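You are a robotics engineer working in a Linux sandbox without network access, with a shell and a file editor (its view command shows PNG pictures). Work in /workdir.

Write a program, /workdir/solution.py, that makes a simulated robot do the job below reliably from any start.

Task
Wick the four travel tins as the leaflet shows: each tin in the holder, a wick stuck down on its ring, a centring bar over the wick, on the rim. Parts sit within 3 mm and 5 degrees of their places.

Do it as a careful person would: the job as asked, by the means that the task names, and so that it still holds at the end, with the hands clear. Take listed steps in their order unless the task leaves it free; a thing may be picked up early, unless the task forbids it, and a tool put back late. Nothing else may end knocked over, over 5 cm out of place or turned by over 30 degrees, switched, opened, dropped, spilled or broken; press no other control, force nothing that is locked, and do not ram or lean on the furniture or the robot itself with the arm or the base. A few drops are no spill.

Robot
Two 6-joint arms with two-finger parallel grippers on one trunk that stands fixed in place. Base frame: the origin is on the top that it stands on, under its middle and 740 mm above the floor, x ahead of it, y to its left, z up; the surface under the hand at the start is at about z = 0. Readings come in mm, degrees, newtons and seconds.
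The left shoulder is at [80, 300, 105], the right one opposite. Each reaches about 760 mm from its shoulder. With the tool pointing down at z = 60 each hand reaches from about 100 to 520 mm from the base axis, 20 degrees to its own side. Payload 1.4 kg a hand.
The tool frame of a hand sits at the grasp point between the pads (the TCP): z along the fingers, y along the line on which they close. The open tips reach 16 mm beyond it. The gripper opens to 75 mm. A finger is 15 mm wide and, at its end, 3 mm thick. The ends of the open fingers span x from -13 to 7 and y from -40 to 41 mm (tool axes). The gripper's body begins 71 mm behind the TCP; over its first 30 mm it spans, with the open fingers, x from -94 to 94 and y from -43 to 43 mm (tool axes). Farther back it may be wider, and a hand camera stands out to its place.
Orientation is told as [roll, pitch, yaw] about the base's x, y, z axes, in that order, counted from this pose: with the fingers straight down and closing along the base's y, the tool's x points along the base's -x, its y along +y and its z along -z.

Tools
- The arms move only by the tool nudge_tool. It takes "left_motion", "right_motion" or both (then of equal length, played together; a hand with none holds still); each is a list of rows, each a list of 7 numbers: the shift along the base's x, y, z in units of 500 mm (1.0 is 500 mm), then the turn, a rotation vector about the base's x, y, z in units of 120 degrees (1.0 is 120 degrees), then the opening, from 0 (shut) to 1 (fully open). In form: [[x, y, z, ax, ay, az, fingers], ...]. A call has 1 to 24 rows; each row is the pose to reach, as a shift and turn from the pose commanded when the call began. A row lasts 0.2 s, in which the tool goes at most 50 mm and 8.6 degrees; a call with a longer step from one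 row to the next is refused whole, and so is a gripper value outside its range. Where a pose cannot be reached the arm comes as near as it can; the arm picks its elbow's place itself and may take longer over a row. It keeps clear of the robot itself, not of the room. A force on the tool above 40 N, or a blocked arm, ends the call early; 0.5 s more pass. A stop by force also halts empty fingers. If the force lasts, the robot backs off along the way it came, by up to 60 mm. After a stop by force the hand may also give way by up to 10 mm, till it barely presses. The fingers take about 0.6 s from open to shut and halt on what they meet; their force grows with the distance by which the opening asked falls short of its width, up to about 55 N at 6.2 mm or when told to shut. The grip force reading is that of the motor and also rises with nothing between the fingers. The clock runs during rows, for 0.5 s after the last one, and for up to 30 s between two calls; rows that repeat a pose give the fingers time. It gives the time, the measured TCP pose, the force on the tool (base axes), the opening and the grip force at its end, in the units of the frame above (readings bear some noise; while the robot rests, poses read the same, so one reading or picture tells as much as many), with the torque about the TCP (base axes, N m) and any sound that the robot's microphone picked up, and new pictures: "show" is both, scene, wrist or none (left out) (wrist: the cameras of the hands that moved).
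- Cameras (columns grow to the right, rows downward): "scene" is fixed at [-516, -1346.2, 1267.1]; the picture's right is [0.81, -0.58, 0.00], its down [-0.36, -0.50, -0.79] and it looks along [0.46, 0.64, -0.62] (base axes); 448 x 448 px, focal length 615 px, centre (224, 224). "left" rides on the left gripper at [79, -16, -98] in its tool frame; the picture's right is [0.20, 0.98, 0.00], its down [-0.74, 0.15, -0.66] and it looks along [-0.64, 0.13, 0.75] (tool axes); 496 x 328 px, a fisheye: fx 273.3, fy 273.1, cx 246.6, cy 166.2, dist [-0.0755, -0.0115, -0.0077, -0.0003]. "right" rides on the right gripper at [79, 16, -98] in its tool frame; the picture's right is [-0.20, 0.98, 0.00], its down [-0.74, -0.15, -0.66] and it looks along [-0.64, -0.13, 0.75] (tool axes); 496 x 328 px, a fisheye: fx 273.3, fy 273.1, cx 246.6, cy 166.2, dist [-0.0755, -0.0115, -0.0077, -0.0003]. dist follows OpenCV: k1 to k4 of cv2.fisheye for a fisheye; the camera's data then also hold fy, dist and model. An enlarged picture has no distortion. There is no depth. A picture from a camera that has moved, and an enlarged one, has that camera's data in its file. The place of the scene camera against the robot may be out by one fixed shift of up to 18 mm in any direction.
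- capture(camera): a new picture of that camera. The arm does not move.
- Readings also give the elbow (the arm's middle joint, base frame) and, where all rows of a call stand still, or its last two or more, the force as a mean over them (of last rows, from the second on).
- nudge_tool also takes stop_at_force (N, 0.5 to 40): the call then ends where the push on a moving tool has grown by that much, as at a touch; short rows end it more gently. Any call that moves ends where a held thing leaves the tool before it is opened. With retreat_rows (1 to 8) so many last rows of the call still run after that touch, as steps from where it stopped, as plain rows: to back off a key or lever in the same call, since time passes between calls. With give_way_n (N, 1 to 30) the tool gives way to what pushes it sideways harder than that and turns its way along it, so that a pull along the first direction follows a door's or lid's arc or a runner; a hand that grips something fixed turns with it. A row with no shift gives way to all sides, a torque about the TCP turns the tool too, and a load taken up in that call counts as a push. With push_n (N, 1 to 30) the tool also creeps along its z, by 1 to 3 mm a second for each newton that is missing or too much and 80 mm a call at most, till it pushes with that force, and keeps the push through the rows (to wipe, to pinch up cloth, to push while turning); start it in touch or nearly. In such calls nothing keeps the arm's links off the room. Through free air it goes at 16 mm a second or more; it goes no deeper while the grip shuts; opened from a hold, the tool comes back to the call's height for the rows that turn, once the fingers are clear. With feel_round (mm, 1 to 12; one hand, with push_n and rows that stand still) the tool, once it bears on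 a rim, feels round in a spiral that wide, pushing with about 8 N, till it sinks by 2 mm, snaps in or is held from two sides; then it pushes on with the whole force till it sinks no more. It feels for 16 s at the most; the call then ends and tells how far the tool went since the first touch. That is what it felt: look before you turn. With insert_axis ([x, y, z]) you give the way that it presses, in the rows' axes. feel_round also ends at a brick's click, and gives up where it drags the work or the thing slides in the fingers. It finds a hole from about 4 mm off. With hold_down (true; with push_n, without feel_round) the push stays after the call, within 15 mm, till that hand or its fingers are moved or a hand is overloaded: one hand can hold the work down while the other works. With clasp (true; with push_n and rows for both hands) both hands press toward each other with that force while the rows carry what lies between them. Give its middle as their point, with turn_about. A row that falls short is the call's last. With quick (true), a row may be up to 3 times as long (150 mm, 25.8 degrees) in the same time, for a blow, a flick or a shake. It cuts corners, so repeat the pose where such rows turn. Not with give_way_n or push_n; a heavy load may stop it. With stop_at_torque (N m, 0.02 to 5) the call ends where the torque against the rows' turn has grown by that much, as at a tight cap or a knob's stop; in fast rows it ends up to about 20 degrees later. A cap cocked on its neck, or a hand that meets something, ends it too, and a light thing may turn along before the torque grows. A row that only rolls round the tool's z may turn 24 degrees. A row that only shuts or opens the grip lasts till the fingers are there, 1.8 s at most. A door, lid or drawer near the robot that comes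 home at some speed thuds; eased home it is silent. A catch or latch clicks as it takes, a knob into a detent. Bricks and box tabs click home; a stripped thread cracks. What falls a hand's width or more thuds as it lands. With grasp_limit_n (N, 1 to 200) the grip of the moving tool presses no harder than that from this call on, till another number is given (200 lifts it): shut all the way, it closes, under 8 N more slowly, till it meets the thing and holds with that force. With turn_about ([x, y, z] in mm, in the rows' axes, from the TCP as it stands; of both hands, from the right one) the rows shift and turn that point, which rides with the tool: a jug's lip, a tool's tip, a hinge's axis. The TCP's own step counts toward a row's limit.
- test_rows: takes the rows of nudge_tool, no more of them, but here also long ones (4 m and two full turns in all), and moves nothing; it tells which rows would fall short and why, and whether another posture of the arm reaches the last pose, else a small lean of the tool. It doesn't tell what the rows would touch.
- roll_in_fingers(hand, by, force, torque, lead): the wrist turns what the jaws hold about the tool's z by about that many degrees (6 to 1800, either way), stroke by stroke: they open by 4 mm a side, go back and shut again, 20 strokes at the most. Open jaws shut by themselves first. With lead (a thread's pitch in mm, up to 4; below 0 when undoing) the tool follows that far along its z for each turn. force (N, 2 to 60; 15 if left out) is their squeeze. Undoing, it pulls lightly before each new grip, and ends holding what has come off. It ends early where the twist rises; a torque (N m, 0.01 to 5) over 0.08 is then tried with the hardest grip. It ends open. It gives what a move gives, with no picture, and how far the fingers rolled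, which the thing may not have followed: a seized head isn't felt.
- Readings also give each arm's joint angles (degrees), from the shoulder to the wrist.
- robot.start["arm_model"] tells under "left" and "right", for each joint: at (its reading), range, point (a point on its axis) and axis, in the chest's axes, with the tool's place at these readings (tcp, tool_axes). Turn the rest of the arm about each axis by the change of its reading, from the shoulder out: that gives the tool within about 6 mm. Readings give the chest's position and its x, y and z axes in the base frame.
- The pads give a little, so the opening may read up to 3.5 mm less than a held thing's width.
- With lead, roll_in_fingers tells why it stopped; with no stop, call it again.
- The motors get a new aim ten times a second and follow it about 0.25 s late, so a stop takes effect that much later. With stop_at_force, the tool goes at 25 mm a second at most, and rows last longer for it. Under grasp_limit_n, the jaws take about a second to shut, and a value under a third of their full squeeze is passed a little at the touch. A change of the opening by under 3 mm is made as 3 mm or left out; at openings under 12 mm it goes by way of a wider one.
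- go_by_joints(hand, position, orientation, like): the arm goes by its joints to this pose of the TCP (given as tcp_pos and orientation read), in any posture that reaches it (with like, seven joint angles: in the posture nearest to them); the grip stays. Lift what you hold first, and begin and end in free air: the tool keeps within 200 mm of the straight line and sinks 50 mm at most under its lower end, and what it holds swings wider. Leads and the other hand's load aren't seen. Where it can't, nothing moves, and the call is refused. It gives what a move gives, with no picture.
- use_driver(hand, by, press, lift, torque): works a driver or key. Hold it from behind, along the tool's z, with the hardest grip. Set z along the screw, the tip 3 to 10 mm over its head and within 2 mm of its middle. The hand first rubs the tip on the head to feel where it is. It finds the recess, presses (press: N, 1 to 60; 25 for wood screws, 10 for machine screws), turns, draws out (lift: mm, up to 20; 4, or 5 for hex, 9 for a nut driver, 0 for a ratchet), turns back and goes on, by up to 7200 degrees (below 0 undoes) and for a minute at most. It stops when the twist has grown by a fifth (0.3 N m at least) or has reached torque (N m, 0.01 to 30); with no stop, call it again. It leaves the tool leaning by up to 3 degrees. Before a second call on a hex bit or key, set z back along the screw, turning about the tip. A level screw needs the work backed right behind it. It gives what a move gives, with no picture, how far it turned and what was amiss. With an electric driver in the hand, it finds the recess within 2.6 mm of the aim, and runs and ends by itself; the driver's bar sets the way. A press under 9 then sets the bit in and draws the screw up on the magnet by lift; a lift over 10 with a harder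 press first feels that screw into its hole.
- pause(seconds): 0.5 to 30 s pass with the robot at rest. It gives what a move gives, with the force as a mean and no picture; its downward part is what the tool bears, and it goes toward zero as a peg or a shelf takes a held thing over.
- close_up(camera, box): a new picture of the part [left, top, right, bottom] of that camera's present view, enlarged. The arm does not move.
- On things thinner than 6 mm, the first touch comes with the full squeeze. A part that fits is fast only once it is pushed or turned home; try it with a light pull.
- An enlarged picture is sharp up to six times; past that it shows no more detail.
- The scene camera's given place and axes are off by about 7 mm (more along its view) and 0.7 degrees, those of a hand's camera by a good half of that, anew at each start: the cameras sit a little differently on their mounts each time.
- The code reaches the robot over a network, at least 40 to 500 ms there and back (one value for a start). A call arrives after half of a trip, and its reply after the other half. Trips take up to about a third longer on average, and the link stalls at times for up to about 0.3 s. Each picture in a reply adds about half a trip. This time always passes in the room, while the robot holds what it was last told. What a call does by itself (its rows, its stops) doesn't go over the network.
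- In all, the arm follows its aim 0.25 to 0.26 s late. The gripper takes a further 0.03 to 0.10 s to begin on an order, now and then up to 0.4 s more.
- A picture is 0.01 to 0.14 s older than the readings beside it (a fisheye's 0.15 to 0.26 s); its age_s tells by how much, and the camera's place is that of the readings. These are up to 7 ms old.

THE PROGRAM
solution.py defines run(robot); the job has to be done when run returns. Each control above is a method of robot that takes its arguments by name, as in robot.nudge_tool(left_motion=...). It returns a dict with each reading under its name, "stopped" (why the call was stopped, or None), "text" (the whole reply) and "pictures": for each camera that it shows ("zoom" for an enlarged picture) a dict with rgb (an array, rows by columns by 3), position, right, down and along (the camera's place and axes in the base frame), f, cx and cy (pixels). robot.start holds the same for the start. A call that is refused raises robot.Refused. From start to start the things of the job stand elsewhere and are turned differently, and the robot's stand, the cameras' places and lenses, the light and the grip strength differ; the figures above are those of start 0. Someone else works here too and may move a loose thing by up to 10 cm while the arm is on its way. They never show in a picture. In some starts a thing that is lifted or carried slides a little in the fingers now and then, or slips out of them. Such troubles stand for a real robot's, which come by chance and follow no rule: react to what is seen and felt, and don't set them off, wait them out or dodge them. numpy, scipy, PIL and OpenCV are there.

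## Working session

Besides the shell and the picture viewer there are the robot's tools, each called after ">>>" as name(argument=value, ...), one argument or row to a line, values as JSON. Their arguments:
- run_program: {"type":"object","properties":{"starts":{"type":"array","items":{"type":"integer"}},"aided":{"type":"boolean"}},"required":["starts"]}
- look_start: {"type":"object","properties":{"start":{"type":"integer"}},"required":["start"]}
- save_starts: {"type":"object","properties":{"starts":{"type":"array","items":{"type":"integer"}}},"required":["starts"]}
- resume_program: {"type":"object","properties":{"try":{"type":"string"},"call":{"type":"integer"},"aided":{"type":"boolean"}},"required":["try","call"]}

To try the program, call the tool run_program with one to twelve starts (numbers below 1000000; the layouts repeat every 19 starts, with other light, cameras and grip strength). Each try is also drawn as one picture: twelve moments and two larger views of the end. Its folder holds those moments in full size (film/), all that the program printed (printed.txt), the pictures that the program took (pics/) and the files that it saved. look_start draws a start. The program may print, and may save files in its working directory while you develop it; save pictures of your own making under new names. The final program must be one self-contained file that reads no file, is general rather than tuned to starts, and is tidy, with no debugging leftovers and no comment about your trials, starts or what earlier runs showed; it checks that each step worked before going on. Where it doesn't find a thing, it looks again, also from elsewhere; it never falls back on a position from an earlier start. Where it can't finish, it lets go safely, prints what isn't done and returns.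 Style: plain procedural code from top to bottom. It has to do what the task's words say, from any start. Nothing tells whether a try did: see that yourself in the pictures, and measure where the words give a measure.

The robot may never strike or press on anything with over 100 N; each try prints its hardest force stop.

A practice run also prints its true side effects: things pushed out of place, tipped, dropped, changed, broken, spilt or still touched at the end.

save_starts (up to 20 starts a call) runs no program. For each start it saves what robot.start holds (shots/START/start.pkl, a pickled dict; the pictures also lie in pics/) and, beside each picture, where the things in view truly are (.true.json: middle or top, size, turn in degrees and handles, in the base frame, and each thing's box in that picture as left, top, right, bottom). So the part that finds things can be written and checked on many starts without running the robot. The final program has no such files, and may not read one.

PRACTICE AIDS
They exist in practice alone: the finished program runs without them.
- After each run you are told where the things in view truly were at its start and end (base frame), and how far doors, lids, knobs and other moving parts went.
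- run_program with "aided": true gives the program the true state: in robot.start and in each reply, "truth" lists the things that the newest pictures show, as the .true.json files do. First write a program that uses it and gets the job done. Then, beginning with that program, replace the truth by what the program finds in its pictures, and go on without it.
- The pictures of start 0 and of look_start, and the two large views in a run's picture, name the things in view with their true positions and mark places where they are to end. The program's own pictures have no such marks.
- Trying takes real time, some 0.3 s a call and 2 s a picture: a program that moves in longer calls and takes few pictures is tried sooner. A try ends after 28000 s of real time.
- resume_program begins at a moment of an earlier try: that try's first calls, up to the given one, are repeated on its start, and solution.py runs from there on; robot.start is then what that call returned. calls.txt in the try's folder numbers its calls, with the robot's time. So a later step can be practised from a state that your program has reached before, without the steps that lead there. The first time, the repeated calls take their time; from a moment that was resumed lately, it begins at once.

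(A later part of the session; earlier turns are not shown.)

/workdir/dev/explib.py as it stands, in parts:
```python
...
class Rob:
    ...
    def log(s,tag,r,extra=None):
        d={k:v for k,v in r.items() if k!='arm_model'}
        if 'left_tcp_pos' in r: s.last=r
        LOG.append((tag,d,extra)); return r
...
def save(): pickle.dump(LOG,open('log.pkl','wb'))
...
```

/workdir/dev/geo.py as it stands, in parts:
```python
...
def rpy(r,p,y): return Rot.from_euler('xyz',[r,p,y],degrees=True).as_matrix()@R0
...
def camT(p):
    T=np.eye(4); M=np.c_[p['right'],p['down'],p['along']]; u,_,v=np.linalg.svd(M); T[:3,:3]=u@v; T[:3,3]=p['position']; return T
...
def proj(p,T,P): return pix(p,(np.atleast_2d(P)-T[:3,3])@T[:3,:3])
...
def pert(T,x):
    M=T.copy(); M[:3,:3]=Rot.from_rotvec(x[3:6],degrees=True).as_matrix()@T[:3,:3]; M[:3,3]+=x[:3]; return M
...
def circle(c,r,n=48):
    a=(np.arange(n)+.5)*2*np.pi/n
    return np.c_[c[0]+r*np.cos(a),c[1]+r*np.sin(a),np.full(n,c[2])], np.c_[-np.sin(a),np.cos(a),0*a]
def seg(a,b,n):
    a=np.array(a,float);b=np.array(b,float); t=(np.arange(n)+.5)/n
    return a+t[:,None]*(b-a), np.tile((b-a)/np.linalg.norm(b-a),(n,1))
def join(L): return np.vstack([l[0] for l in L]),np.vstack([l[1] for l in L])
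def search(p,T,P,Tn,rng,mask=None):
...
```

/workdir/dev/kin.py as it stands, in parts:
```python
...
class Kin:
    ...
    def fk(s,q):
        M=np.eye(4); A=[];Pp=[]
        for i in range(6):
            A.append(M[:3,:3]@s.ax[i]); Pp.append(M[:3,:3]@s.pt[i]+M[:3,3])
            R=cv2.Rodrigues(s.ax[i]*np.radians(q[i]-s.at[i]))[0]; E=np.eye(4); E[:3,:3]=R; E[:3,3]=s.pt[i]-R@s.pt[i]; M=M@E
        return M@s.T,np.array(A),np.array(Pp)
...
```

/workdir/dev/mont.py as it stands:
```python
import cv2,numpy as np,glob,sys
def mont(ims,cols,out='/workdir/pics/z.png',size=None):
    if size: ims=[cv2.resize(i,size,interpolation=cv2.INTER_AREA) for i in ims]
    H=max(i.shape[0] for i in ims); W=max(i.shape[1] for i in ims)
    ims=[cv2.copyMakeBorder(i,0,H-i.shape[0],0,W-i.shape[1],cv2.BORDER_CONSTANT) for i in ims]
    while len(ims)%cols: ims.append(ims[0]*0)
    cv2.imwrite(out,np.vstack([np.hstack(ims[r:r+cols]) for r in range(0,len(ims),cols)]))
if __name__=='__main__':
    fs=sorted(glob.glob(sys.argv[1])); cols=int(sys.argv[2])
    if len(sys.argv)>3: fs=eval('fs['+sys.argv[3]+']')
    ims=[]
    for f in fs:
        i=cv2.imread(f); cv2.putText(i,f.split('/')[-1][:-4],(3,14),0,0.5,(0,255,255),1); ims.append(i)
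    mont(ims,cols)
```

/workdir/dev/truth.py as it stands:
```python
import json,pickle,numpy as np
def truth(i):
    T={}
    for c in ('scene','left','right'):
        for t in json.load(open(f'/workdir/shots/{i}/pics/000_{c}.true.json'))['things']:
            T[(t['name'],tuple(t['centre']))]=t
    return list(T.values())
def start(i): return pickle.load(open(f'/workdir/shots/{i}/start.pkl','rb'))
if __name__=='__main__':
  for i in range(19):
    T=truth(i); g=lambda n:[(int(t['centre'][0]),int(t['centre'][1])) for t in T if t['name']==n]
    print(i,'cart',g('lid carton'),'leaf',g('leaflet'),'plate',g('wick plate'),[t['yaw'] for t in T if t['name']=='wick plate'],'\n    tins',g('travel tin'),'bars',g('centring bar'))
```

>>> run_program(
  starts=[4,1,10],
  aided=true,
)

```text
start 4: the program ran to its end; ended at 204 s after 242 calls; force stops 0; side effects: none; picture: runs/006_start4/film.png
truly, at the start (base frame, mm): travel tin middle [325.0, 254.0, 19.0], turned 13.0 degrees; tabbed wick middle [446.0, -116.0, 51.0], turned 93.0 degrees; centring bar middle [349.0, -421.0, 11.0], turned 179.0 degrees; travel tin middle [471.0, 48.0, 19.0], turned -101.0 degrees; tabbed wick middle [449.0, -164.0, 51.0], turned 93.0 degrees; centring bar middle [538.0, -472.0, 11.0], turned 14.0 degrees; travel tin middle [337.0, 78.0, 19.0], turned -131.0 degrees; tabbed wick middle [451.0, -212.0, 51.0], turned 93.0 degrees; centring bar middle [475.0, -449.0, 11.0], turned 93.0 degrees; travel tin middle [213.0, -37.0, 19.0], turned -79.0 degrees; tabbed wick middle [454.0, -260.0, 51.0], turned 93.0 degrees; centring bar middle [352.0, -519.0, 11.0], turned 15.0 degrees; wick plate middle [445.0, -188.0, 3.0], turned -87.0 degrees; leaflet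 middle [619.0, -175.0, 133.0], turned -90.0 degrees; wick spool middle [630.0, 325.0, 40.0], turned 90.0 degrees; lid carton middle [630.0, -655.0, 40.0], turned -97.0 degrees
truly, at the end (base frame, mm): travel tin middle [325.0, 254.0, 19.0], turned 13.0 degrees; tabbed wick middle [446.0, -116.0, 51.0], turned 93.0 degrees; centring bar middle [349.0, -421.0, 11.0], turned 179.0 degrees; travel tin middle [471.0, 48.0, 19.0], turned -101.0 degrees; tabbed wick middle [449.0, -164.0, 51.0], turned 93.0 degrees; centring bar middle [538.0, -472.0, 11.0], turned 14.0 degrees; travel tin middle [337.0, 78.0, 19.0], turned -131.0 degrees; tabbed wick middle [451.0, -212.0, 51.0], turned 93.0 degrees; centring bar middle [475.0, -449.0, 11.0], turned 93.0 degrees; travel tin middle [213.0, -37.0, 19.0], turned -79.0 degrees; tabbed wick middle [454.0, -260.0, 51.0], turned 93.0 degrees; centring bar middle [352.0, -519.0, 11.0], turned 15.0 degrees; wick plate middle [445.0, -188.0, 3.0], turned -87.0 degrees; leaflet middle [619.0, -175.0, 133.0], turned -90.0 degrees; wick spool middle [630.0, 325.0, 40.0], turned 90.0 degrees

start 1: the program ran to its end; ended at 177 s after 242 calls; force stops 0; side effects: none; picture: runs/006_start1/film.png
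truly, at the start (base frame, mm): travel tin middle [203.0, -156.0, 19.0], turned -9.0 degrees; tabbed wick middle [472.0, 15.0, 51.0], turned 82.0 degrees; centring bar middle [419.0, -464.0, 11.0], turned -137.0 degrees; travel tin middle [443.0, 111.0, 19.0], turned -106.0 degrees; tabbed wick middle [465.0, -32.0, 51.0], turned 82.0 degrees; centring bar middle [446.0, -230.0, 11.0], turned -168.0 degrees; travel tin middle [218.0, 61.0, 19.0], turned -129.0 degrees; tabbed wick middle [457.0, -80.0, 51.0], turned 82.0 degrees; centring bar middle [217.0, -370.0, 11.0], turned -27.0 degrees; travel tin middle [402.0, 245.0, 19.0], turned -31.0 degrees; tabbed wick middle [450.0, -127.0, 51.0], turned 82.0 degrees; centring bar middle [360.0, -341.0, 11.0], turned -31.0 degrees; wick plate middle [456.0, -55.0, 3.0], turned -98.0 degrees; wick spool middle [630.0, 425.0, 40.0], turned 90.0 degrees; leaflet middle [619.0, -75.0, 133.0], turned -90.0 degrees; lid carton middle [630.0, -555.0, 40.0], turned -97.0 degrees
truly, at the end (base frame, mm): travel tin middle [203.0, -156.0, 19.0], turned -9.0 degrees; tabbed wick middle [472.0, 15.0, 51.0], turned 82.0 degrees; centring bar middle [419.0, -464.0, 11.0], turned -137.0 degrees; travel tin middle [443.0, 111.0, 19.0], turned -106.0 degrees; tabbed wick middle [465.0, -32.0, 51.0], turned 82.0 degrees; centring bar middle [446.0, -230.0, 11.0], turned -168.0 degrees; travel tin middle [218.0, 61.0, 19.0], turned -129.0 degrees; tabbed wick middle [457.0, -80.0, 51.0], turned 82.0 degrees; centring bar middle [217.0, -370.0, 11.0], turned -27.0 degrees; travel tin middle [402.0, 245.0, 19.0], turned -31.0 degrees; tabbed wick middle [450.0, -127.0, 51.0], turned 82.0 degrees; centring bar middle [360.0, -341.0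, 11.0], turned -31.0 degrees; wick plate middle [456.0, -55.0, 3.0], turned -98.0 degrees; wick spool middle [630.0, 425.0, 40.0], turned 90.0 degrees; leaflet middle [619.0, -75.0, 133.0], turned -90.0 degrees; lid carton middle [630.0, -555.0, 40.0], turned -97.0 degrees

start 10: the program ran to its end; ended at 178 s after 242 calls; force stops 0; side effects: none; picture: runs/006_start10/film.png
truly, at the start (base frame, mm): travel tin middle [143.0, 488.0, 19.0], turned -33.0 degrees; tabbed wick middle [371.0, 129.0, 51.0], turned 93.0 degrees; centring bar middle [111.0, 111.0, 11.0], turned -103.0 degrees; travel tin middle [3.0, 136.0, 19.0], turned -116.0 degrees; tabbed wick middle [374.0, 81.0, 51.0], turned 93.0 degrees; centring bar middle [344.0, -223.0, 11.0], turned -55.0 degrees; travel tin middle [345.0, 293.0, 19.0], turned -56.0 degrees; tabbed wick middle [376.0, 33.0, 51.0], turned 93.0 degrees; centring bar middle [295.0, 165.0, 11.0], turned 98.0 degrees; travel tin middle [288.0, 498.0, 19.0], turned 168.0 degrees; tabbed wick middle [379.0, -15.0, 51.0], turned 93.0 degrees; centring bar middle [356.0, -131.0, 11.0], turned -39.0 degrees; lid carton middle [530.0, -355.0, 40.0], turned -97.0 degrees; leaflet middle [519.0, 125.0, 133.0], turned -90.0 degrees; wick plate middle [370.0, 57.0, 3.0], turned -87.0 degrees; wick spool middle [530.0, 625.0, 40.0], turned 90.0 degrees
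truly, at the end (base frame, mm): tabbed wick middle [371.0, 129.0, 51.0], turned 93.0 degrees; centring bar middle [111.0, 111.0, 11.0], turned -103.0 degrees; travel tin middle [3.0, 136.0, 19.0], turned -116.0 degrees; tabbed wick middle [374.0, 81.0, 51.0], turned 93.0 degrees; centring bar middle [344.0, -223.0, 11.0], turned -55.0 degrees; travel tin middle [345.0, 293.0, 19.0], turned -56.0 degrees; tabbed wick middle [376.0, 33.0, 51.0], turned 93.0 degrees; centring bar middle [295.0, 165.0, 11.0], turned 98.0 degrees; travel tin middle [288.0, 498.0, 19.0], turned 168.0 degrees; tabbed wick middle [379.0, -15.0, 51.0], turned 93.0 degrees; centring bar middle [356.0, -131.0, 11.0], turned -39.0 degrees; lid carton middle [530.0, -355.0, 40.0], turned -97.0 degrees; leaflet middle [519.0, 125.0, 133.0], turned -90.0 degrees; wick plate middle [370.0, 57.0, 3.0], turned -87.0 degrees
```

```bash
cd /workdir/dev; cat > m4.py <<'E'
from geo import *
from kin import Kin
from truth import start
from mont import mont
import sys
def holder(cx,cy,H=16):
    M=[seg((cx-45,cy-195,H),(cx-45,cy+195,H),60),seg((cx+45,cy-195,H),(cx+45,cy+195,H),60),seg((cx-45,cy-195,H),(cx+45,cy-195,H),20),seg((cx-45,cy+195,H),(cx+45,cy+195,H),20)]
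    M+=[circle((cx,cy+90*k,H),29.6,40) for k in(-1.5,-.5,.5,1.5)]
    M+=[circle((cx+a*32,cy+b*182,H+.3),3.9,8) for a in(-1,1) for b in (-1,1)]
    return join(M)
def fit(p,T0,P,Tn,mask,x,rngs):
    for rng in rngs:
        o=search(p,pert(T0,x),P,Tn,rng,mask)
        def res(x): return np.r_[((proj(p,pert(T0,x),P)-o[0])*o[1]).sum(1)[o[2]],x[:3]/30,x[3:]/6]
        s=least_squares(res,x,loss='cauchy',f_scale=rng/6); x=s.x
    good=(abs(s.fun[:-6])<.6); J=s.jac
    return x,good.sum(),good.mean(),J.T@J
out={}
for S,(cx,cy) in {4:(320,-175),1:(320,-75),10:(220,125)}.items():
    L=pickle.load(open(f'../runs/006_start{S}/log.pkl','rb')); P,Tn=holder(cx,cy)
    for h in ('right','left'):
        xs=[np.zeros(6)]; rows=[]; qprev=None; qlast=None
        for tag,r,st in L:
            if h+'_joint angles' in r and tag=='':
                qprev=qlast; qlast=np.array(r[h+'_joint angles'])
            if tag!='view' or h not in r['pictures']: continue
            p=r['pictures'][h]; T0=camT(p)
            mask=cv2.erode((p['rgb'].max(2)>np.median(p['rgb'].max(2))*.45).astype(np.uint8),np.ones((9,9)))>0
            best=fit(p,T0,P,Tn,mask,xs[-1],(12,6,3,2))
            k=0
            while best[2]<.75 and k<8:
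                c=fit(p,T0,P,Tn,mask,np.random.randn(6)*[0,0,0,3,3,3],(24,16,12,8,6,3,2)); k+=1
                if c[1]>best[1]: best=c
            if best[2]>=.7: xs.append(best[0])
            rows.append(dict(T0=T0,x=best[0],n=best[1],fr=best[2],I=best[3],st=st,q=qlast,qprev=qprev))
        out[S,h]=rows
        print(S,h,[(int(r['n']),round(float(r['fr']),2)) for r in rows[:12]],np.median([r['x'] for r in rows],0).round(2),flush=True)
pickle.dump(out,open('cal.pkl','wb'))
E
time python3 m4.py
```

```text
4 right [(175, 0.92), (190, 0.91), (249, 0.85), (245, 0.87), (219, 0.87), (218, 0.83), (211, 0.86), (216, 0.87), (213, 0.87), (182, 0.91), (162, 0.92), (123, 0.9)] [ 7.06  4.33  5.49  1.13  3.27 -5.13]
4 left [(176, 0.97), (169, 0.95), (145, 0.99), (275, 0.96), (191, 0.93), (200, 0.96), (193, 0.95), (196, 0.95), (199, 0.96), (235, 0.93), (191, 0.96), (164, 0.91)] [ 8.72  4.34 -1.9   2.38  0.05 -2.62]
1 right [(166, 0.99), (268, 0.99), (283, 0.99), (236, 1.0), (137, 0.98), (136, 0.99), (137, 0.99), (140, 0.99), (133, 0.99), (307, 1.0), (285, 1.0), (302, 0.99)] [-4.08 10.12 -6.29  1.55 -3.49 -1.27]
1 left [(174, 0.88), (195, 0.93), (244, 0.94), (178, 0.86), (109, 0.92), (107, 0.89), (112, 0.93), (114, 0.98), (117, 0.96), (262, 0.87), (263, 0.87), (278, 0.89)] [ 4.07 -5.87 -8.93  1.02  0.31 -1.7 ]
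10 right [(227, 0.98), (145, 0.97), (295, 0.93), (278, 0.98), (195, 0.97), (193, 0.97), (194, 0.97), (201, 0.97), (210, 0.98), (243, 0.95), (157, 0.97), (133, 1.0)] [ 23.89 -13.79  -0.12  -4.6    0.92   3.06]
10 left [(182, 0.99), (181, 0.96), (285, 0.99), (223, 0.98), (119, 0.98), (123, 1.0), (119, 1.0), (119, 1.0), (118, 0.99), (202, 1.0), (178, 0.97), (292, 1.0)] [0.55 1.06 3.11 2.97 0.44 2.39]
real	0m43.357s
user	0m42.968s
sys	0m0.494s
```

```bash
cd /workdir/dev; cat > m5.py <<'E'
from geo import *
from kin import Kin
from truth import start
np.set_printoptions(suppress=True,linewidth=200,precision=2)
out=pickle.load(open('cal.pkl','rb'))
def grav(A,Pp,T):
    coms=[(1,(Pp[1]+Pp[2])/2,1.2),(2,(Pp[2]+Pp[3])/2,1.0),(3,Pp[4],.6),(5,T[:3,3]+T[:3,:3]@[-40,0,-120],.8)]
    t=np.zeros(6)
    for j,c,m in coms:
        for i in range(j+1): t[i]+=A[i]@np.cross(c-Pp[i],[0,0,-9.81*m])/1000
    return t
for (S,h),rows in out.items():
    k=Kin(start(S),h); rows=[r for r in rows if r['fr']>.75]
    D=[];Y=[]
    for r in rows:
        q=np.array(r['st'][h+'_joint angles'])[k.idx]; T,A,Pp=k.fk(q); c=r['T0'][:3,3]; Rc=r['T0'][:3,:3]
        J=np.vstack([np.radians(np.cross(A,c-Pp).T),A.T])
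        Mt=np.block([[Rc,np.zeros((3,3))],[np.zeros((3,3)),Rc]])
        g=grav(A,Pp,T); mv=np.sign((r['q']-r['qprev'])[k.idx])
        G=np.zeros((6,6)); G[:3,:3]=np.eye(3); G[3:,3:]=np.eye(3); G[:3,3:]=np.radians(np.cross(np.eye(3),c-[320,-175,0]).T)
        D.append(dict(J=J,M=Mt,g=g,mv=mv,G=G,q=q,r=r,k=k))
    def pred(x,d,use):
        dq=x[:6]+x[18:24]*d['g']*use[0]+x[24:30]*d['mv']*use[1]+x[30:36]*np.tanh(d['g']/.1)*use[2]+use[3]*x[36:42]*np.radians(d['q']-k.at)
        T=k.fk(d['q']+dq)[0]@np.linalg.inv(k.fk(d['q'])[0])@d['r']['T0']
        M=pert(np.eye(4),x[6:12]); T=T@M
        Gm=pert(np.eye(4),x[12:18]); c=np.eye(4); c[:3,3]=[320,-175,0]; T=c@Gm@np.linalg.inv(c)@T
        Tm=pert(d['r']['T0'],d['r']['x'])
        return np.r_[Tm[:3,3]-T[:3,3],Rot.from_matrix(Tm[:3,:3]@T[:3,:3].T).as_rotvec(degrees=True)]
    sig=np.r_[[4]*6,[4]*3,[.5]*3,[3,3,.5,.05,.05,.3],[.3]*6,[.3]*6,[.3]*6,[1]*6]
    print('==',S,h,len(D))
    W=[np.linalg.cholesky(np.linalg.inv(np.linalg.inv(d['r']['I'])*.5+np.diag([.3,.3,.3,.08,.08,.08])**2)).T for d in D]
    for use in ([0,0,0,0],[1,0,0,0],[1,1,1,1]):
        s=least_squares(lambda x:np.r_[np.concatenate([w@pred(x,d,use) for d,w in zip(D,W)]),x/sig],np.zeros(42),loss='soft_l1',max_nfev=8); x=s.x
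        E=np.array([pred(x,d,use) for d in D]); print(use,'rms',np.sqrt((E**2).mean(0)),'cost',round(s.cost,1))
        print('    off',x[:6],'mount',x[6:12],'G',x[12:18]); 
        if use[0]: print('    flex',x[18:24],'mv',x[24:30],'bl',x[30:36],'gain',x[36:42])
E
time python3 m5.py
```

```text
== 4 right 46
[0, 0, 0, 0] rms [2.02 5.03 1.46 0.32 0.44 0.14] cost 270.2
    off [-2.55  0.09  0.41  1.61 -2.44  3.63] mount [ 1.31  1.76  1.26 -0.46 -0.27  1.07] G [ 2.46  0.1   0.11 -1.01  0.8   1.91]
[1, 0, 0, 0] rms [6.62 5.42 4.96 0.44 1.2  0.18] cost 931.2
    off [-1.02 -0.06 -0.    0.79 -1.39  1.68] mount [ 0.04  0.23 -0.02 -0.56 -0.66  1.56] G [ 0.08 -0.    0.17 -0.03  0.49 -0.83]
    flex [-0.    0.16  0.03  0.31  0.    0.  ] mv [0. 0. 0. 0. 0. 0.] bl [0. 0. 0. 0. 0. 0.] gain [0. 0. 0. 0. 0. 0.]
[1, 1, 1, 1] rms [5.19 5.24 2.73 0.38 0.66 0.2 ] cost 656.2
    off [-1.06  0.1  -0.04  0.75 -1.65  1.73] mount [ 0.03  0.32  0.06 -0.61 -0.72  1.6 ] G [ 0.21 -0.    0.17 -0.12  0.7  -0.57]
    flex [-0.    0.14 -0.03  0.33  0.01 -0.  ] mv [-0.13 -0.07  0.    0.05  0.1   0.05] bl [ 0.    0.1  -0.04  0.76  0.14 -0.  ] gain [-0.49 -0.11 -0.28 -0.12  0.07 -0.23]
== 4 left 46
[0, 0, 0, 0] rms [1.36 1.02 1.32 0.28 0.29 0.17] cost 252.5
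    off [-0.19  0.6   0.39  0.33  0.45 -1.2 ] mount [ 0.19  0.02  0.04  0.32 -0.22  0.84] G [ 0.14  0.03 -0.01  0.32  0.08 -1.11]
[1, 0, 0, 0] rms [5.39 2.1  1.41 0.58 0.36 1.39] cost 1400.6
    off [-0.02  0.    0.03  0.14  0.32 -0.5 ] mount [ 0.07  0.03 -0.    0.06 -0.04  0.44] G [ 0.06  0.04  0.02  0.22  0.06 -0.61]
    flex [-0.    0.05  0.14  0.07  0.    0.  ] mv [0. 0. 0. 0. 0. 0.] bl [0. 0. 0. 0. 0. 0.] gain [0. 0. 0. 0. 0. 0.]
[1, 1, 1, 1] rms [2.59 1.6  1.16 0.42 0.31 0.15] cost 326.0
    off [ 0.07  0.02  0.02  0.21  0.53 -0.96] mount [ 0.11  0.06  0.    0.1  -0.14  0.82] G [ 0.1   0.05  0.04  0.43  0.09 -1.11]
    flex [0.   0.08 0.09 0.11 0.   0.  ] mv [-0.11  0.    0.04 -0.01  0.02  0.11] bl [0.   0.02 0.02 0.2  0.01 0.  ] gain [ 0.05 -0.01 -0.01 -0.04 -0.    0.  ]
== 1 right 46
[0, 0, 0, 0] rms [3.04 2.19 1.91 0.25 0.83 0.18] cost 406.1
    off [ 1.19 -0.38  0.09 -2.63  0.65  2.1 ] mount [0.89 0.43 1.87 0.07 0.07 0.51] G [-1.81 -0.56 -0.57  0.01 -0.44 -0.05]
[1, 0, 0, 0] rms [5.45 2.75 2.22 0.67 1.37 0.2 ] cost 706.7
    off [ 0.88  0.26 -0.05 -1.51  0.05  1.24] mount [ 0.3  -0.15  0.32 -0.16 -0.05  0.74] G [-0.16  0.22 -0.31 -0.08 -0.94 -0.46]
    flex [-0.    0.15 -0.22 -0.48 -0.02 -0.  ] mv [0. 0. 0. 0. 0. 0.] bl [0. 0. 0. 0. 0. 0.] gain [0. 0. 0. 0. 0. 0.]
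[1, 1, 1, 1] rms [4.51 2.71 3.45 0.47 1.24 0.21] cost 687.5
    off [ 0.6   0.1  -0.03 -0.87 -0.14  1.1 ] mount [ 0.24 -0.09  0.18 -0.15 -0.15  0.64] G [-0.14  0.18 -0.18 -0.14 -0.67 -0.51]
    flex [ 0.    0.   -0.14 -0.28 -0.02 -0.  ] mv [-0.11 -0.09  0.   -0.11 -0.04 -0.02] bl [-0.    0.1  -0.02 -0.85 -0.16 -0.  ] gain [ 0.38 -0.1   0.12  0.03  0.05  0.13]
== 1 left 46
[0, 0, 0, 0] rms [1.44 1.48 1.24 0.23 0.38 0.18] cost 180.2
    off [ 0.16  1.58  0.13 -0.26  0.78  0.13] mount [-1.04  1.07  2.44 -0.01 -1.54  0.61] G [ 0.65 -1.14 -0.19 -0.05 -0.13 -0.18]
[1, 0, 0, 0] rms [1.49 1.53 1.49 0.27 0.46 0.18] cost 200.4
    off [ 0.06  1.9   0.21 -0.46  0.74 -0.04] mount [-0.83  0.96  1.8  -0.19 -1.64  0.44] G [ 0.53 -0.94 -0.19  0.24 -0.1  -0.15]
    flex [-0.   -0.05  0.07 -0.5  -0.09 -0.  ] mv [0. 0. 0. 0. 0. 0.] bl [0. 0. 0. 0. 0. 0.] gain [0. 0. 0. 0. 0. 0.]
[1, 1, 1, 1] rms [2.05 2.15 1.62 0.29 0.44 0.18] cost 320.2
    off [ 0.44  0.52  0.01 -0.33  0.3  -0.36] mount [-0.18  0.1   0.25 -0.01 -0.73  0.3 ] G [ 0.1  -0.22 -0.07  0.17 -0.01 -0.26]
    flex [-0.    0.09  0.02 -0.14 -0.01 -0.  ] mv [-0.21 -0.   -0.   -0.06  0.09 -0.11] bl [ 0.    0.51  0.01 -0.32 -0.14 -0.  ] gain [-0.15 -0.58  0.37  0.09  0.09  0.12]
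== 10 right 45
[0, 0, 0, 0] rms [4.41 5.83 9.53 0.34 2.58 0.33] cost 621.0
    off [-2.16  0.97  0.77  1.41  1.48 -3.87] mount [-1.51  0.55  0.4   0.74 -0.25 -0.87] G [ 1.13 -0.2   0.15 -0.1   1.87  1.21]
[1, 0, 0, 0] rms [15.25  5.93  8.97  0.53  3.65  0.56] cost 1148.1
    off [-1.09 -0.08  0.07  0.63  2.23 -2.16] mount [-0.49  0.11 -0.08  0.37 -0.41 -1.81] G [ 0.43 -0.27  0.12 -0.04  0.42  1.07]
    flex [-0.    0.01  0.33  0.23  0.03 -0.  ] mv [0. 0. 0. 0. 0. 0.] bl [0. 0. 0. 0. 0. 0.] gain [0. 0. 0. 0. 0. 0.]
[1, 1, 1, 1] rms [25.77  6.22  8.42  1.71  2.8   1.68] cost 3729.1
    off [-0.18 -0.07  0.11  0.37  0.85 -0.85] mount [-0.15  0.03 -0.06  0.2  -0.09 -0.78] G [ 0.12 -0.1   0.06 -0.04  0.08  0.56]
    flex [-0.   -0.21  0.57  0.16  0.01 -0.  ] mv [0.03 0.03 0.01 0.02 0.07 0.08] bl [ 0.   -0.06  0.1   0.37  0.13 -0.  ] gain [-0.18  0.04 -0.03 -0.05 -0.05  0.11]
== 10 left 46
[0, 0, 0, 0] rms [2.53 1.56 1.21 0.27 0.53 0.37] cost 425.5
    off [-0.55 -0.22  0.8   1.7   0.94  2.2 ] mount [-0.67 -0.22 -0.86  0.25  0.21 -0.56] G [ 0.31 -0.16  0.19  0.71 -0.37 -1.26]
[1, 0, 0, 0] rms [3.64 2.09 1.37 0.4  0.64 0.27] cost 578.9
    off [-0.95 -0.05  0.01  0.63  0.6   0.65] mount [ 0.03  0.05 -0.18 -0.1   0.64 -0.36] G [ 0.09  0.08  0.14  0.94  0.02 -0.15]
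    flex [ 0.   -0.05  0.27  0.34  0.02 -0.  ] mv [0. 0. 0. 0. 0. 0.] bl [0. 0. 0. 0. 0. 0.] gain [0. 0. 0. 0. 0. 0.]
[1, 1, 1, 1] rms [3.09 1.77 1.35 0.31 0.61 0.12] cost 395.8
    off [-0.9   0.01 -0.06  0.48  0.74  1.12] mount [-0.09 -0.08 -0.36  0.07  0.65 -0.57] G [ 0.15  0.02  0.12  0.85 -0.12 -0.43]
    flex [ 0.   -0.03  0.21  0.5   0.03 -0.  ] mv [-0.11 -0.06 -0.05  0.    0.01  0.03] bl [-0.    0.01 -0.05  0.59  0.27 -0.  ] gain [ 0.01 -0.04  0.03 -0.3  -0.07 -0.16]
real	2m10.706s
user	2m21.122s
sys	0m0.108s
```

```bash
cd /workdir/dev; python3 - <<'E'
s=open('m5.py').read()
a=s.index("    for use in (")
s=s[:a]+'''    for use in ([0,0,0,0],[1,0,0,0],[1,1,0,0],[1,0,1,0],[1,0,0,1],[1,1,1,1]):
        x=np.zeros(42)
        Js=[np.c_[d['J'],d['M'],d['G'],d['J']*d['g']*use[0],d['J']*d['mv']*use[1],d['J']*np.tanh(d['g']/.1)*use[2],use[3]*d['J']*np.radians(d['q']-k.at)] for d in D]
        for it in range(7):
            E=np.array([pred(x,d,use) for d in D]); r=[w@e for w,e in zip(W,E)]
            ww=[1/np.sqrt(1+(a@a)/(25 if it>1 else 1e9)) for a in r]
            A=np.vstack([w@J*c for w,J,c in zip(W,Js,ww)]+[np.diag(1/sig)]); b=np.r_[np.concatenate([a*c for a,c in zip(r,ww)]),-x/sig]
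            x=x+np.linalg.lstsq(A,b,rcond=None)[0]
        print(use,'mad',np.median(abs(E),0)*1.48,'cost',round(b@b,1))
        if sum(use) in (0,4): print('    off',x[:6],'mount',x[6:12],'G',x[12:18]); 
        if sum(use)==4: print('    flex',x[18:24],'mv',x[24:30],'bl',x[30:36],'gain',x[36:42])
'''
open('m5.py','w').write(s)
E
time python3 m5.py
```

```text
== 4 right 46
[0, 0, 0, 0] mad [1.31 1.01 1.29 0.23 0.32 0.17] cost 342.1
    off [-0.91  0.56  0.73  1.39 -2.53  4.74] mount [ 1.52  6.21 -1.99 -0.14 -0.1  -0.07] G [ 8.15 -6.42 -0.46 -0.25 -0.1   0.46]
[1, 0, 0, 0] mad [1.27 1.08 1.22 0.24 0.31 0.17] cost 310.9
[1, 1, 0, 0] mad [0.93 0.95 1.14 0.24 0.28 0.16] cost 239.4
[1, 0, 1, 0] mad [1.21 0.93 1.15 0.23 0.33 0.18] cost 300.0
[1, 0, 0, 1] mad [1.22 0.96 1.25 0.23 0.36 0.17] cost 300.4
[1, 1, 1, 1] mad [1.24 0.9  1.19 0.25 0.39 0.14] cost 222.9
    off [-0.93  0.66 -1.55  2.06 -2.4   4.63] mount [ 0.91  2.12  1.74 -0.18 -0.09  0.01] G [ 8.32 -5.43 -0.02 -0.18 -0.07  0.42]
    flex [ 0.    0.01  0.23  0.41  0.03 -0.  ] mv [-0.13 -0.06 -0.03 -0.03 -0.02 -0.  ] bl [-0.    0.   -0.01  0.29  0.33 -0.  ] gain [-0.03  0.31 -0.13 -0.71 -0.24 -0.03]
== 4 left 46
[0, 0, 0, 0] mad [0.9  0.76 1.51 0.23 0.33 0.19] cost 314.4
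    off [-0.23  1.46 -0.65  1.44  0.42 -2.88] mount [ 2.05 -0.34 -2.67 -0.14 -0.15 -0.03] G [ 2.85 -3.13 -0.01  0.06 -0.13 -0.09]
[1, 0, 0, 0] mad [0.86 0.76 1.3  0.17 0.29 0.19] cost 296.9
[1, 1, 0, 0] mad [0.67 0.56 1.33 0.15 0.3  0.09] cost 174.7
[1, 0, 1, 0] mad [0.86 0.76 1.32 0.16 0.28 0.19] cost 297.0
[1, 0, 0, 1] mad [0.84 0.61 1.18 0.13 0.25 0.18] cost 281.4
[1, 1, 1, 1] mad [0.69 0.42 1.21 0.13 0.27 0.09] cost 158.6
    off [ 0.01 -0.79 -0.34  1.12  0.55 -2.88] mount [ 1.83 -1.37  0.44  0.17 -0.11 -0.07] G [ 2.93 -3.13  0.04  0.06 -0.13 -0.1 ]
    flex [-0.    0.19  0.01  0.16  0.02 -0.  ] mv [-0.14 -0.02  0.01  0.02 -0.03 -0.02] bl [ 0.   -0.   -0.    0.08  0.15 -0.  ] gain [-0.14 -1.13 -0.3  -0.64 -0.04 -0.22]
== 1 right 46
[0, 0, 0, 0] mad [1.01 0.58 0.86 0.11 0.26 0.17] cost 256.8
    off [ 0.54  0.36 -0.48 -3.71  0.7   1.58] mount [ 1.43  3.04  5.1  -0.13  0.1   0.09] G [-15.72  -3.64   0.08  -0.11  -0.12  -0.17]
[1, 0, 0, 0] mad [1.05 0.79 0.76 0.12 0.23 0.17] cost 240.3
[1, 1, 0, 0] mad [0.71 0.52 0.76 0.12 0.24 0.08] cost 179.1
[1, 0, 1, 0] mad [1.01 0.77 0.77 0.12 0.23 0.18] cost 238.9
[1, 0, 0, 1] mad [1.01 0.58 0.72 0.11 0.21 0.18] cost 229.3
[1, 1, 1, 1] mad [0.71 0.49 0.75 0.1  0.2  0.08] cost 167.4
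    off [ 0.56 -0.27 -0.09 -3.33  0.77  1.62] mount [ 1.24  1.31  6.62 -0.17  0.08  0.07] G [-14.45  -2.56   0.01  -0.04  -0.07  -0.2 ]
    flex [ 0.    0.04 -0.08 -0.05  0.03 -0.  ] mv [-0.1  -0.03 -0.03 -0.01 -0.05  0.  ] bl [-0.   -0.   -0.   -0.03  0.26 -0.01] gain [ 0.09 -0.04 -0.21 -0.91  0.14  0.06]
== 1 left 46
[0, 0, 0, 0] mad [1.23 0.8  0.97 0.19 0.36 0.19] cost 307.8
    off [ 0.17  1.06 -0.44  0.5   0.62 -1.27] mount [-4.14 -2.21  7.13  0.19 -0.57 -0.27] G [ 1.47 -0.77 -0.11  0.04 -0.11 -0.09]
[1, 0, 0, 0] mad [1.18 0.9  0.84 0.16 0.26 0.2 ] cost 292.5
[1, 1, 0, 0] mad [0.93 0.78 0.92 0.18 0.26 0.13] cost 203.4
[1, 0, 1, 0] mad [1.16 0.92 0.85 0.17 0.25 0.2 ] cost 292.5
[1, 0, 0, 1] mad [1.1  0.91 0.82 0.16 0.24 0.19] cost 288.3
[1, 1, 1, 1] mad [0.88 0.79 0.85 0.18 0.25 0.12] cost 201.5
    off [ 0.26  0.72 -0.98  0.51  0.78 -1.19] mount [-3.66 -3.87  8.    0.24 -0.54 -0.31] G [ 2.76 -2.82  0.01  0.02 -0.06 -0.1 ]
    flex [-0.   -0.02  0.18  0.19  0.02 -0.  ] mv [-0.15 -0.04 -0.03 -0.01 -0.05 -0.07] bl [-0.    0.   -0.01  0.    0.15 -0.  ] gain [ 0.03  0.48 -0.18 -0.17  0.41  0.01]
== 10 right 45
[0, 0, 0, 0] mad [3.22 0.78 0.92 0.23 0.8  0.19] cost 408.6
    off [-0.71  0.62  1.4   3.07  0.22 -3.86] mount [-6.34  0.85 -2.07 -0.13 -0.15  0.11] G [16.08  2.82 -0.37 -0.06 -0.15  0.22]
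[1, 0, 0, 0] mad [2.86 0.66 0.8  0.2  0.8  0.2 ] cost 394.4
[1, 1, 0, 0] mad [3.02 0.48 0.76 0.2  0.76 0.16] cost 343.6
[1, 0, 1, 0] mad [2.79 0.69 0.8  0.2  0.73 0.2 ] cost 393.7
[1, 0, 0, 1] mad [3.07 0.63 0.9  0.17 0.73 0.17] cost 374.5
[1, 1, 1, 1] mad [2.79 0.4  0.84 0.17 0.78 0.12] cost 309.7
    off [-0.24  0.56 -0.9   3.35 -0.07 -3.88] mount [-6.13 -0.8   1.02 -0.16 -0.37 -0.14] G [16.07  2.92 -0.18 -0.06 -0.12  0.22]
    flex [ 0.   -0.01  0.35  0.62  0.02  0.  ] mv [-0.13 -0.04 -0.04 -0.   -0.04 -0.03] bl [ 0.    0.   -0.01  0.19  0.16  0.  ] gain [-0.56  0.44  0.07  0.16 -0.42  0.28]
== 10 left 46
[0, 0, 0, 0] mad [1.82 0.66 1.08 0.19 0.44 0.18] cost 359.3
    off [0.24 0.24 1.29 1.65 1.38 3.28] mount [ 0.56  3.07 -8.26  0.04 -0.2  -0.18] G [ 8.36 -0.82 -0.79  0.03 -0.26 -0.66]
[1, 0, 0, 0] mad [1.59 0.63 0.88 0.18 0.3  0.19] cost 301.3
[1, 1, 0, 0] mad [1.31 0.66 0.82 0.15 0.31 0.07] cost 208.7
[1, 0, 1, 0] mad [1.46 0.67 0.89 0.18 0.35 0.19] cost 294.2
[1, 0, 0, 1] mad [1.38 0.66 0.95 0.18 0.34 0.16] cost 285.5
[1, 1, 1, 1] mad [1.12 0.53 0.83 0.17 0.31 0.07] cost 186.7
    off [ 0.26 -1.24 -2.87  2.23  1.54  3.21] mount [ 0.67 -1.5  -3.75  0.04 -0.15 -0.16] G [ 8.25 -2.05 -0.14 -0.04 -0.15 -0.59]
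    flex [-0.    0.17  0.62  0.39  0.03 -0.  ] mv [-0.14 -0.03 -0.02 -0.02 -0.02 -0.02] bl [ 0.   -0.01 -0.02  0.52  0.26 -0.  ] gain [-0.   -1.03 -0.18 -0.55 -0.2  -0.06]
real	0m7.971s
user	0m11.858s
sys	0m0.108s
```

```bash
cd /workdir/dev; cat > m6.py <<'E'
from geo import *
from truth import start
from mont import mont
np.set_printoptions(suppress=True,linewidth=200,precision=2)
ims=[]
for S in (4,1,10):
    L=pickle.load(open(f'../runs/006_start{S}/log.pkl','rb'))
    for tag,r,st in L:
        if tag=='tips': ims.append(r['pictures']['zoom']['rgb'][:,:,::-1]); print({k:v for k,v in r['pictures']['zoom'].items() if k in('f','cx','cy')})
mont(ims,3)
M={'left':[],'right':[]}
for i in range(19):
    st=start(i)
    for h in M:
        T=np.eye(4); T[:3,:3]=rpy(*st[h+'_orientation']); T[:3,3]=st[h+'_tcp_pos']
        M[h].append(np.linalg.inv(T)@camT(st['pictures'][h]))
for h in M: print(h); print(np.mean(M[h],0).round(4).tolist()); print(np.std(M[h],0)[:3,3])
print([ (start(i)['pictures']['left']['f'],start(i)['pictures']['right']['cx']) for i in range(19)])
E
python3 m6.py
```

```text
{'f': 593.9, 'cx': 238.3, 'cy': 340.8}
{'f': 593.9, 'cx': 238.3, 'cy': 340.8}
{'f': 593.9, 'cx': 238.3, 'cy': 340.8}
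{'f': 593.9, 'cx': 238.3, 'cy': 340.8}
{'f': 593.9, 'cx': 238.3, 'cy': 340.8}
{'f': 593.9, 'cx': 238.3, 'cy': 340.8}
left
[[0.2035, -0.7383, -0.6431, 78.8748], [0.9791, 0.1537, 0.1334, -15.7105], [0.0003, -0.6568, 0.7541, -97.9205], [0.0, 0.0, 0.0, 1.0]]
[0.77 0.65 0.17]
right
[[-0.2023, -0.7387, -0.643, 78.5076], [0.9793, -0.1524, -0.133, 16.5221], [0.0002, -0.6566, 0.7543, -97.7326], [0.0, 0.0, 0.0, 1.0]]
[0.35 0.33 0.24]
[(273.3, 246.6), (273.3, 246.6), (273.3, 246.6), (273.3, 246.6), (273.3, 246.6), (273.3, 246.6), (273.3, 246.6), (273.3, 246.6), (273.3, 246.6), (273.3, 246.6), (273.3, 246.6), (273.3, 246.6), (273.3, 246.6), (273.3, 246.6), (273.3, 246.6), (273.3, 246.6), (273.3, 246.6), (273.3, 246.6), (273.3, 246.6)]
```

View /workdir/pics/z.png

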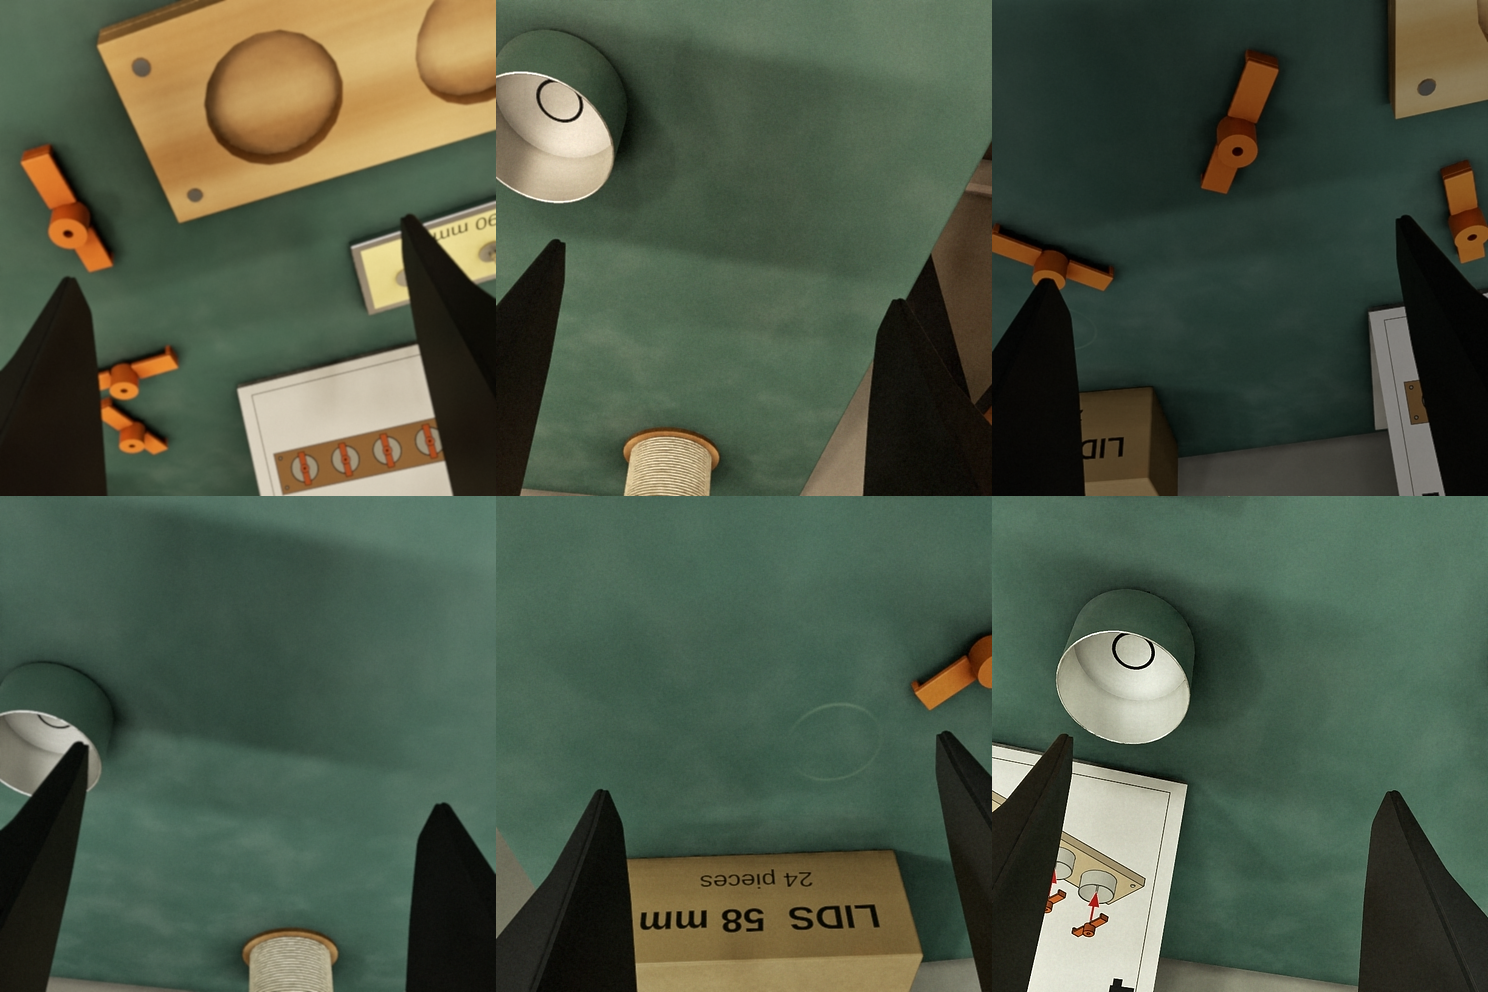

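```bash
cd /workdir/dev; cat > m7.py <<'E'
from geo import *
from truth import start
from mont import mont
np.set_printoptions(suppress=True,linewidth=200,precision=2)
ims=[]
for S in (4,1,10):
    L=pickle.load(open(f'../runs/006_start{S}/log.pkl','rb'))
    for h in ('right','left'):
        V=[(r['pictures'][h],st) for tag,r,st in L if tag=='view' and h in r['pictures']]
        Ms=[]
        for p,st in V:
            T=np.eye(4); T[:3,:3]=rpy(*st[h+'_orientation']); T[:3,3]=st[h+'_tcp_pos']; Ms.append(np.linalg.inv(T)@camT(p))
        print(S,h,np.mean(Ms,0)[:3,3],np.std(Ms,0)[:3,3],np.std(Ms,0)[0,:3]*57)
        m=np.mean([p['rgb'] for p,_ in V],0); np.save(f'comp_{S}_{h}.npy',m)
        if h=='left': m=m[:,::-1]
        ims.append(cv2.resize(np.clip(m[90:200,130:360,::-1]*1.8,0,255).astype(np.uint8),None,fx=4,fy=4,interpolation=cv2.INTER_CUBIC))
mont(ims,2)
E
python3 m7.py
```

```text
4 right [ 78.54  16.57 -97.83] [0.26 0.19 0.19] [0.04 0.04 0.05]
4 left [ 79.41 -16.62 -98.21] [0.22 0.37 0.25] [0.03 0.02 0.03]
1 right [ 78.6   16.68 -97.81] [0.23 0.18 0.16] [0.03 0.02 0.03]
1 left [ 79.4  -17.02 -98.06] [0.28 0.43 0.2 ] [0.03 0.02 0.03]
10 right [ 78.24  16.55 -97.69] [0.21 0.24 0.16] [0.03 0.02 0.02]
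10 left [ 79.91 -16.23 -98.04] [0.26 0.75 0.19] [0.04 0.03 0.04]
```

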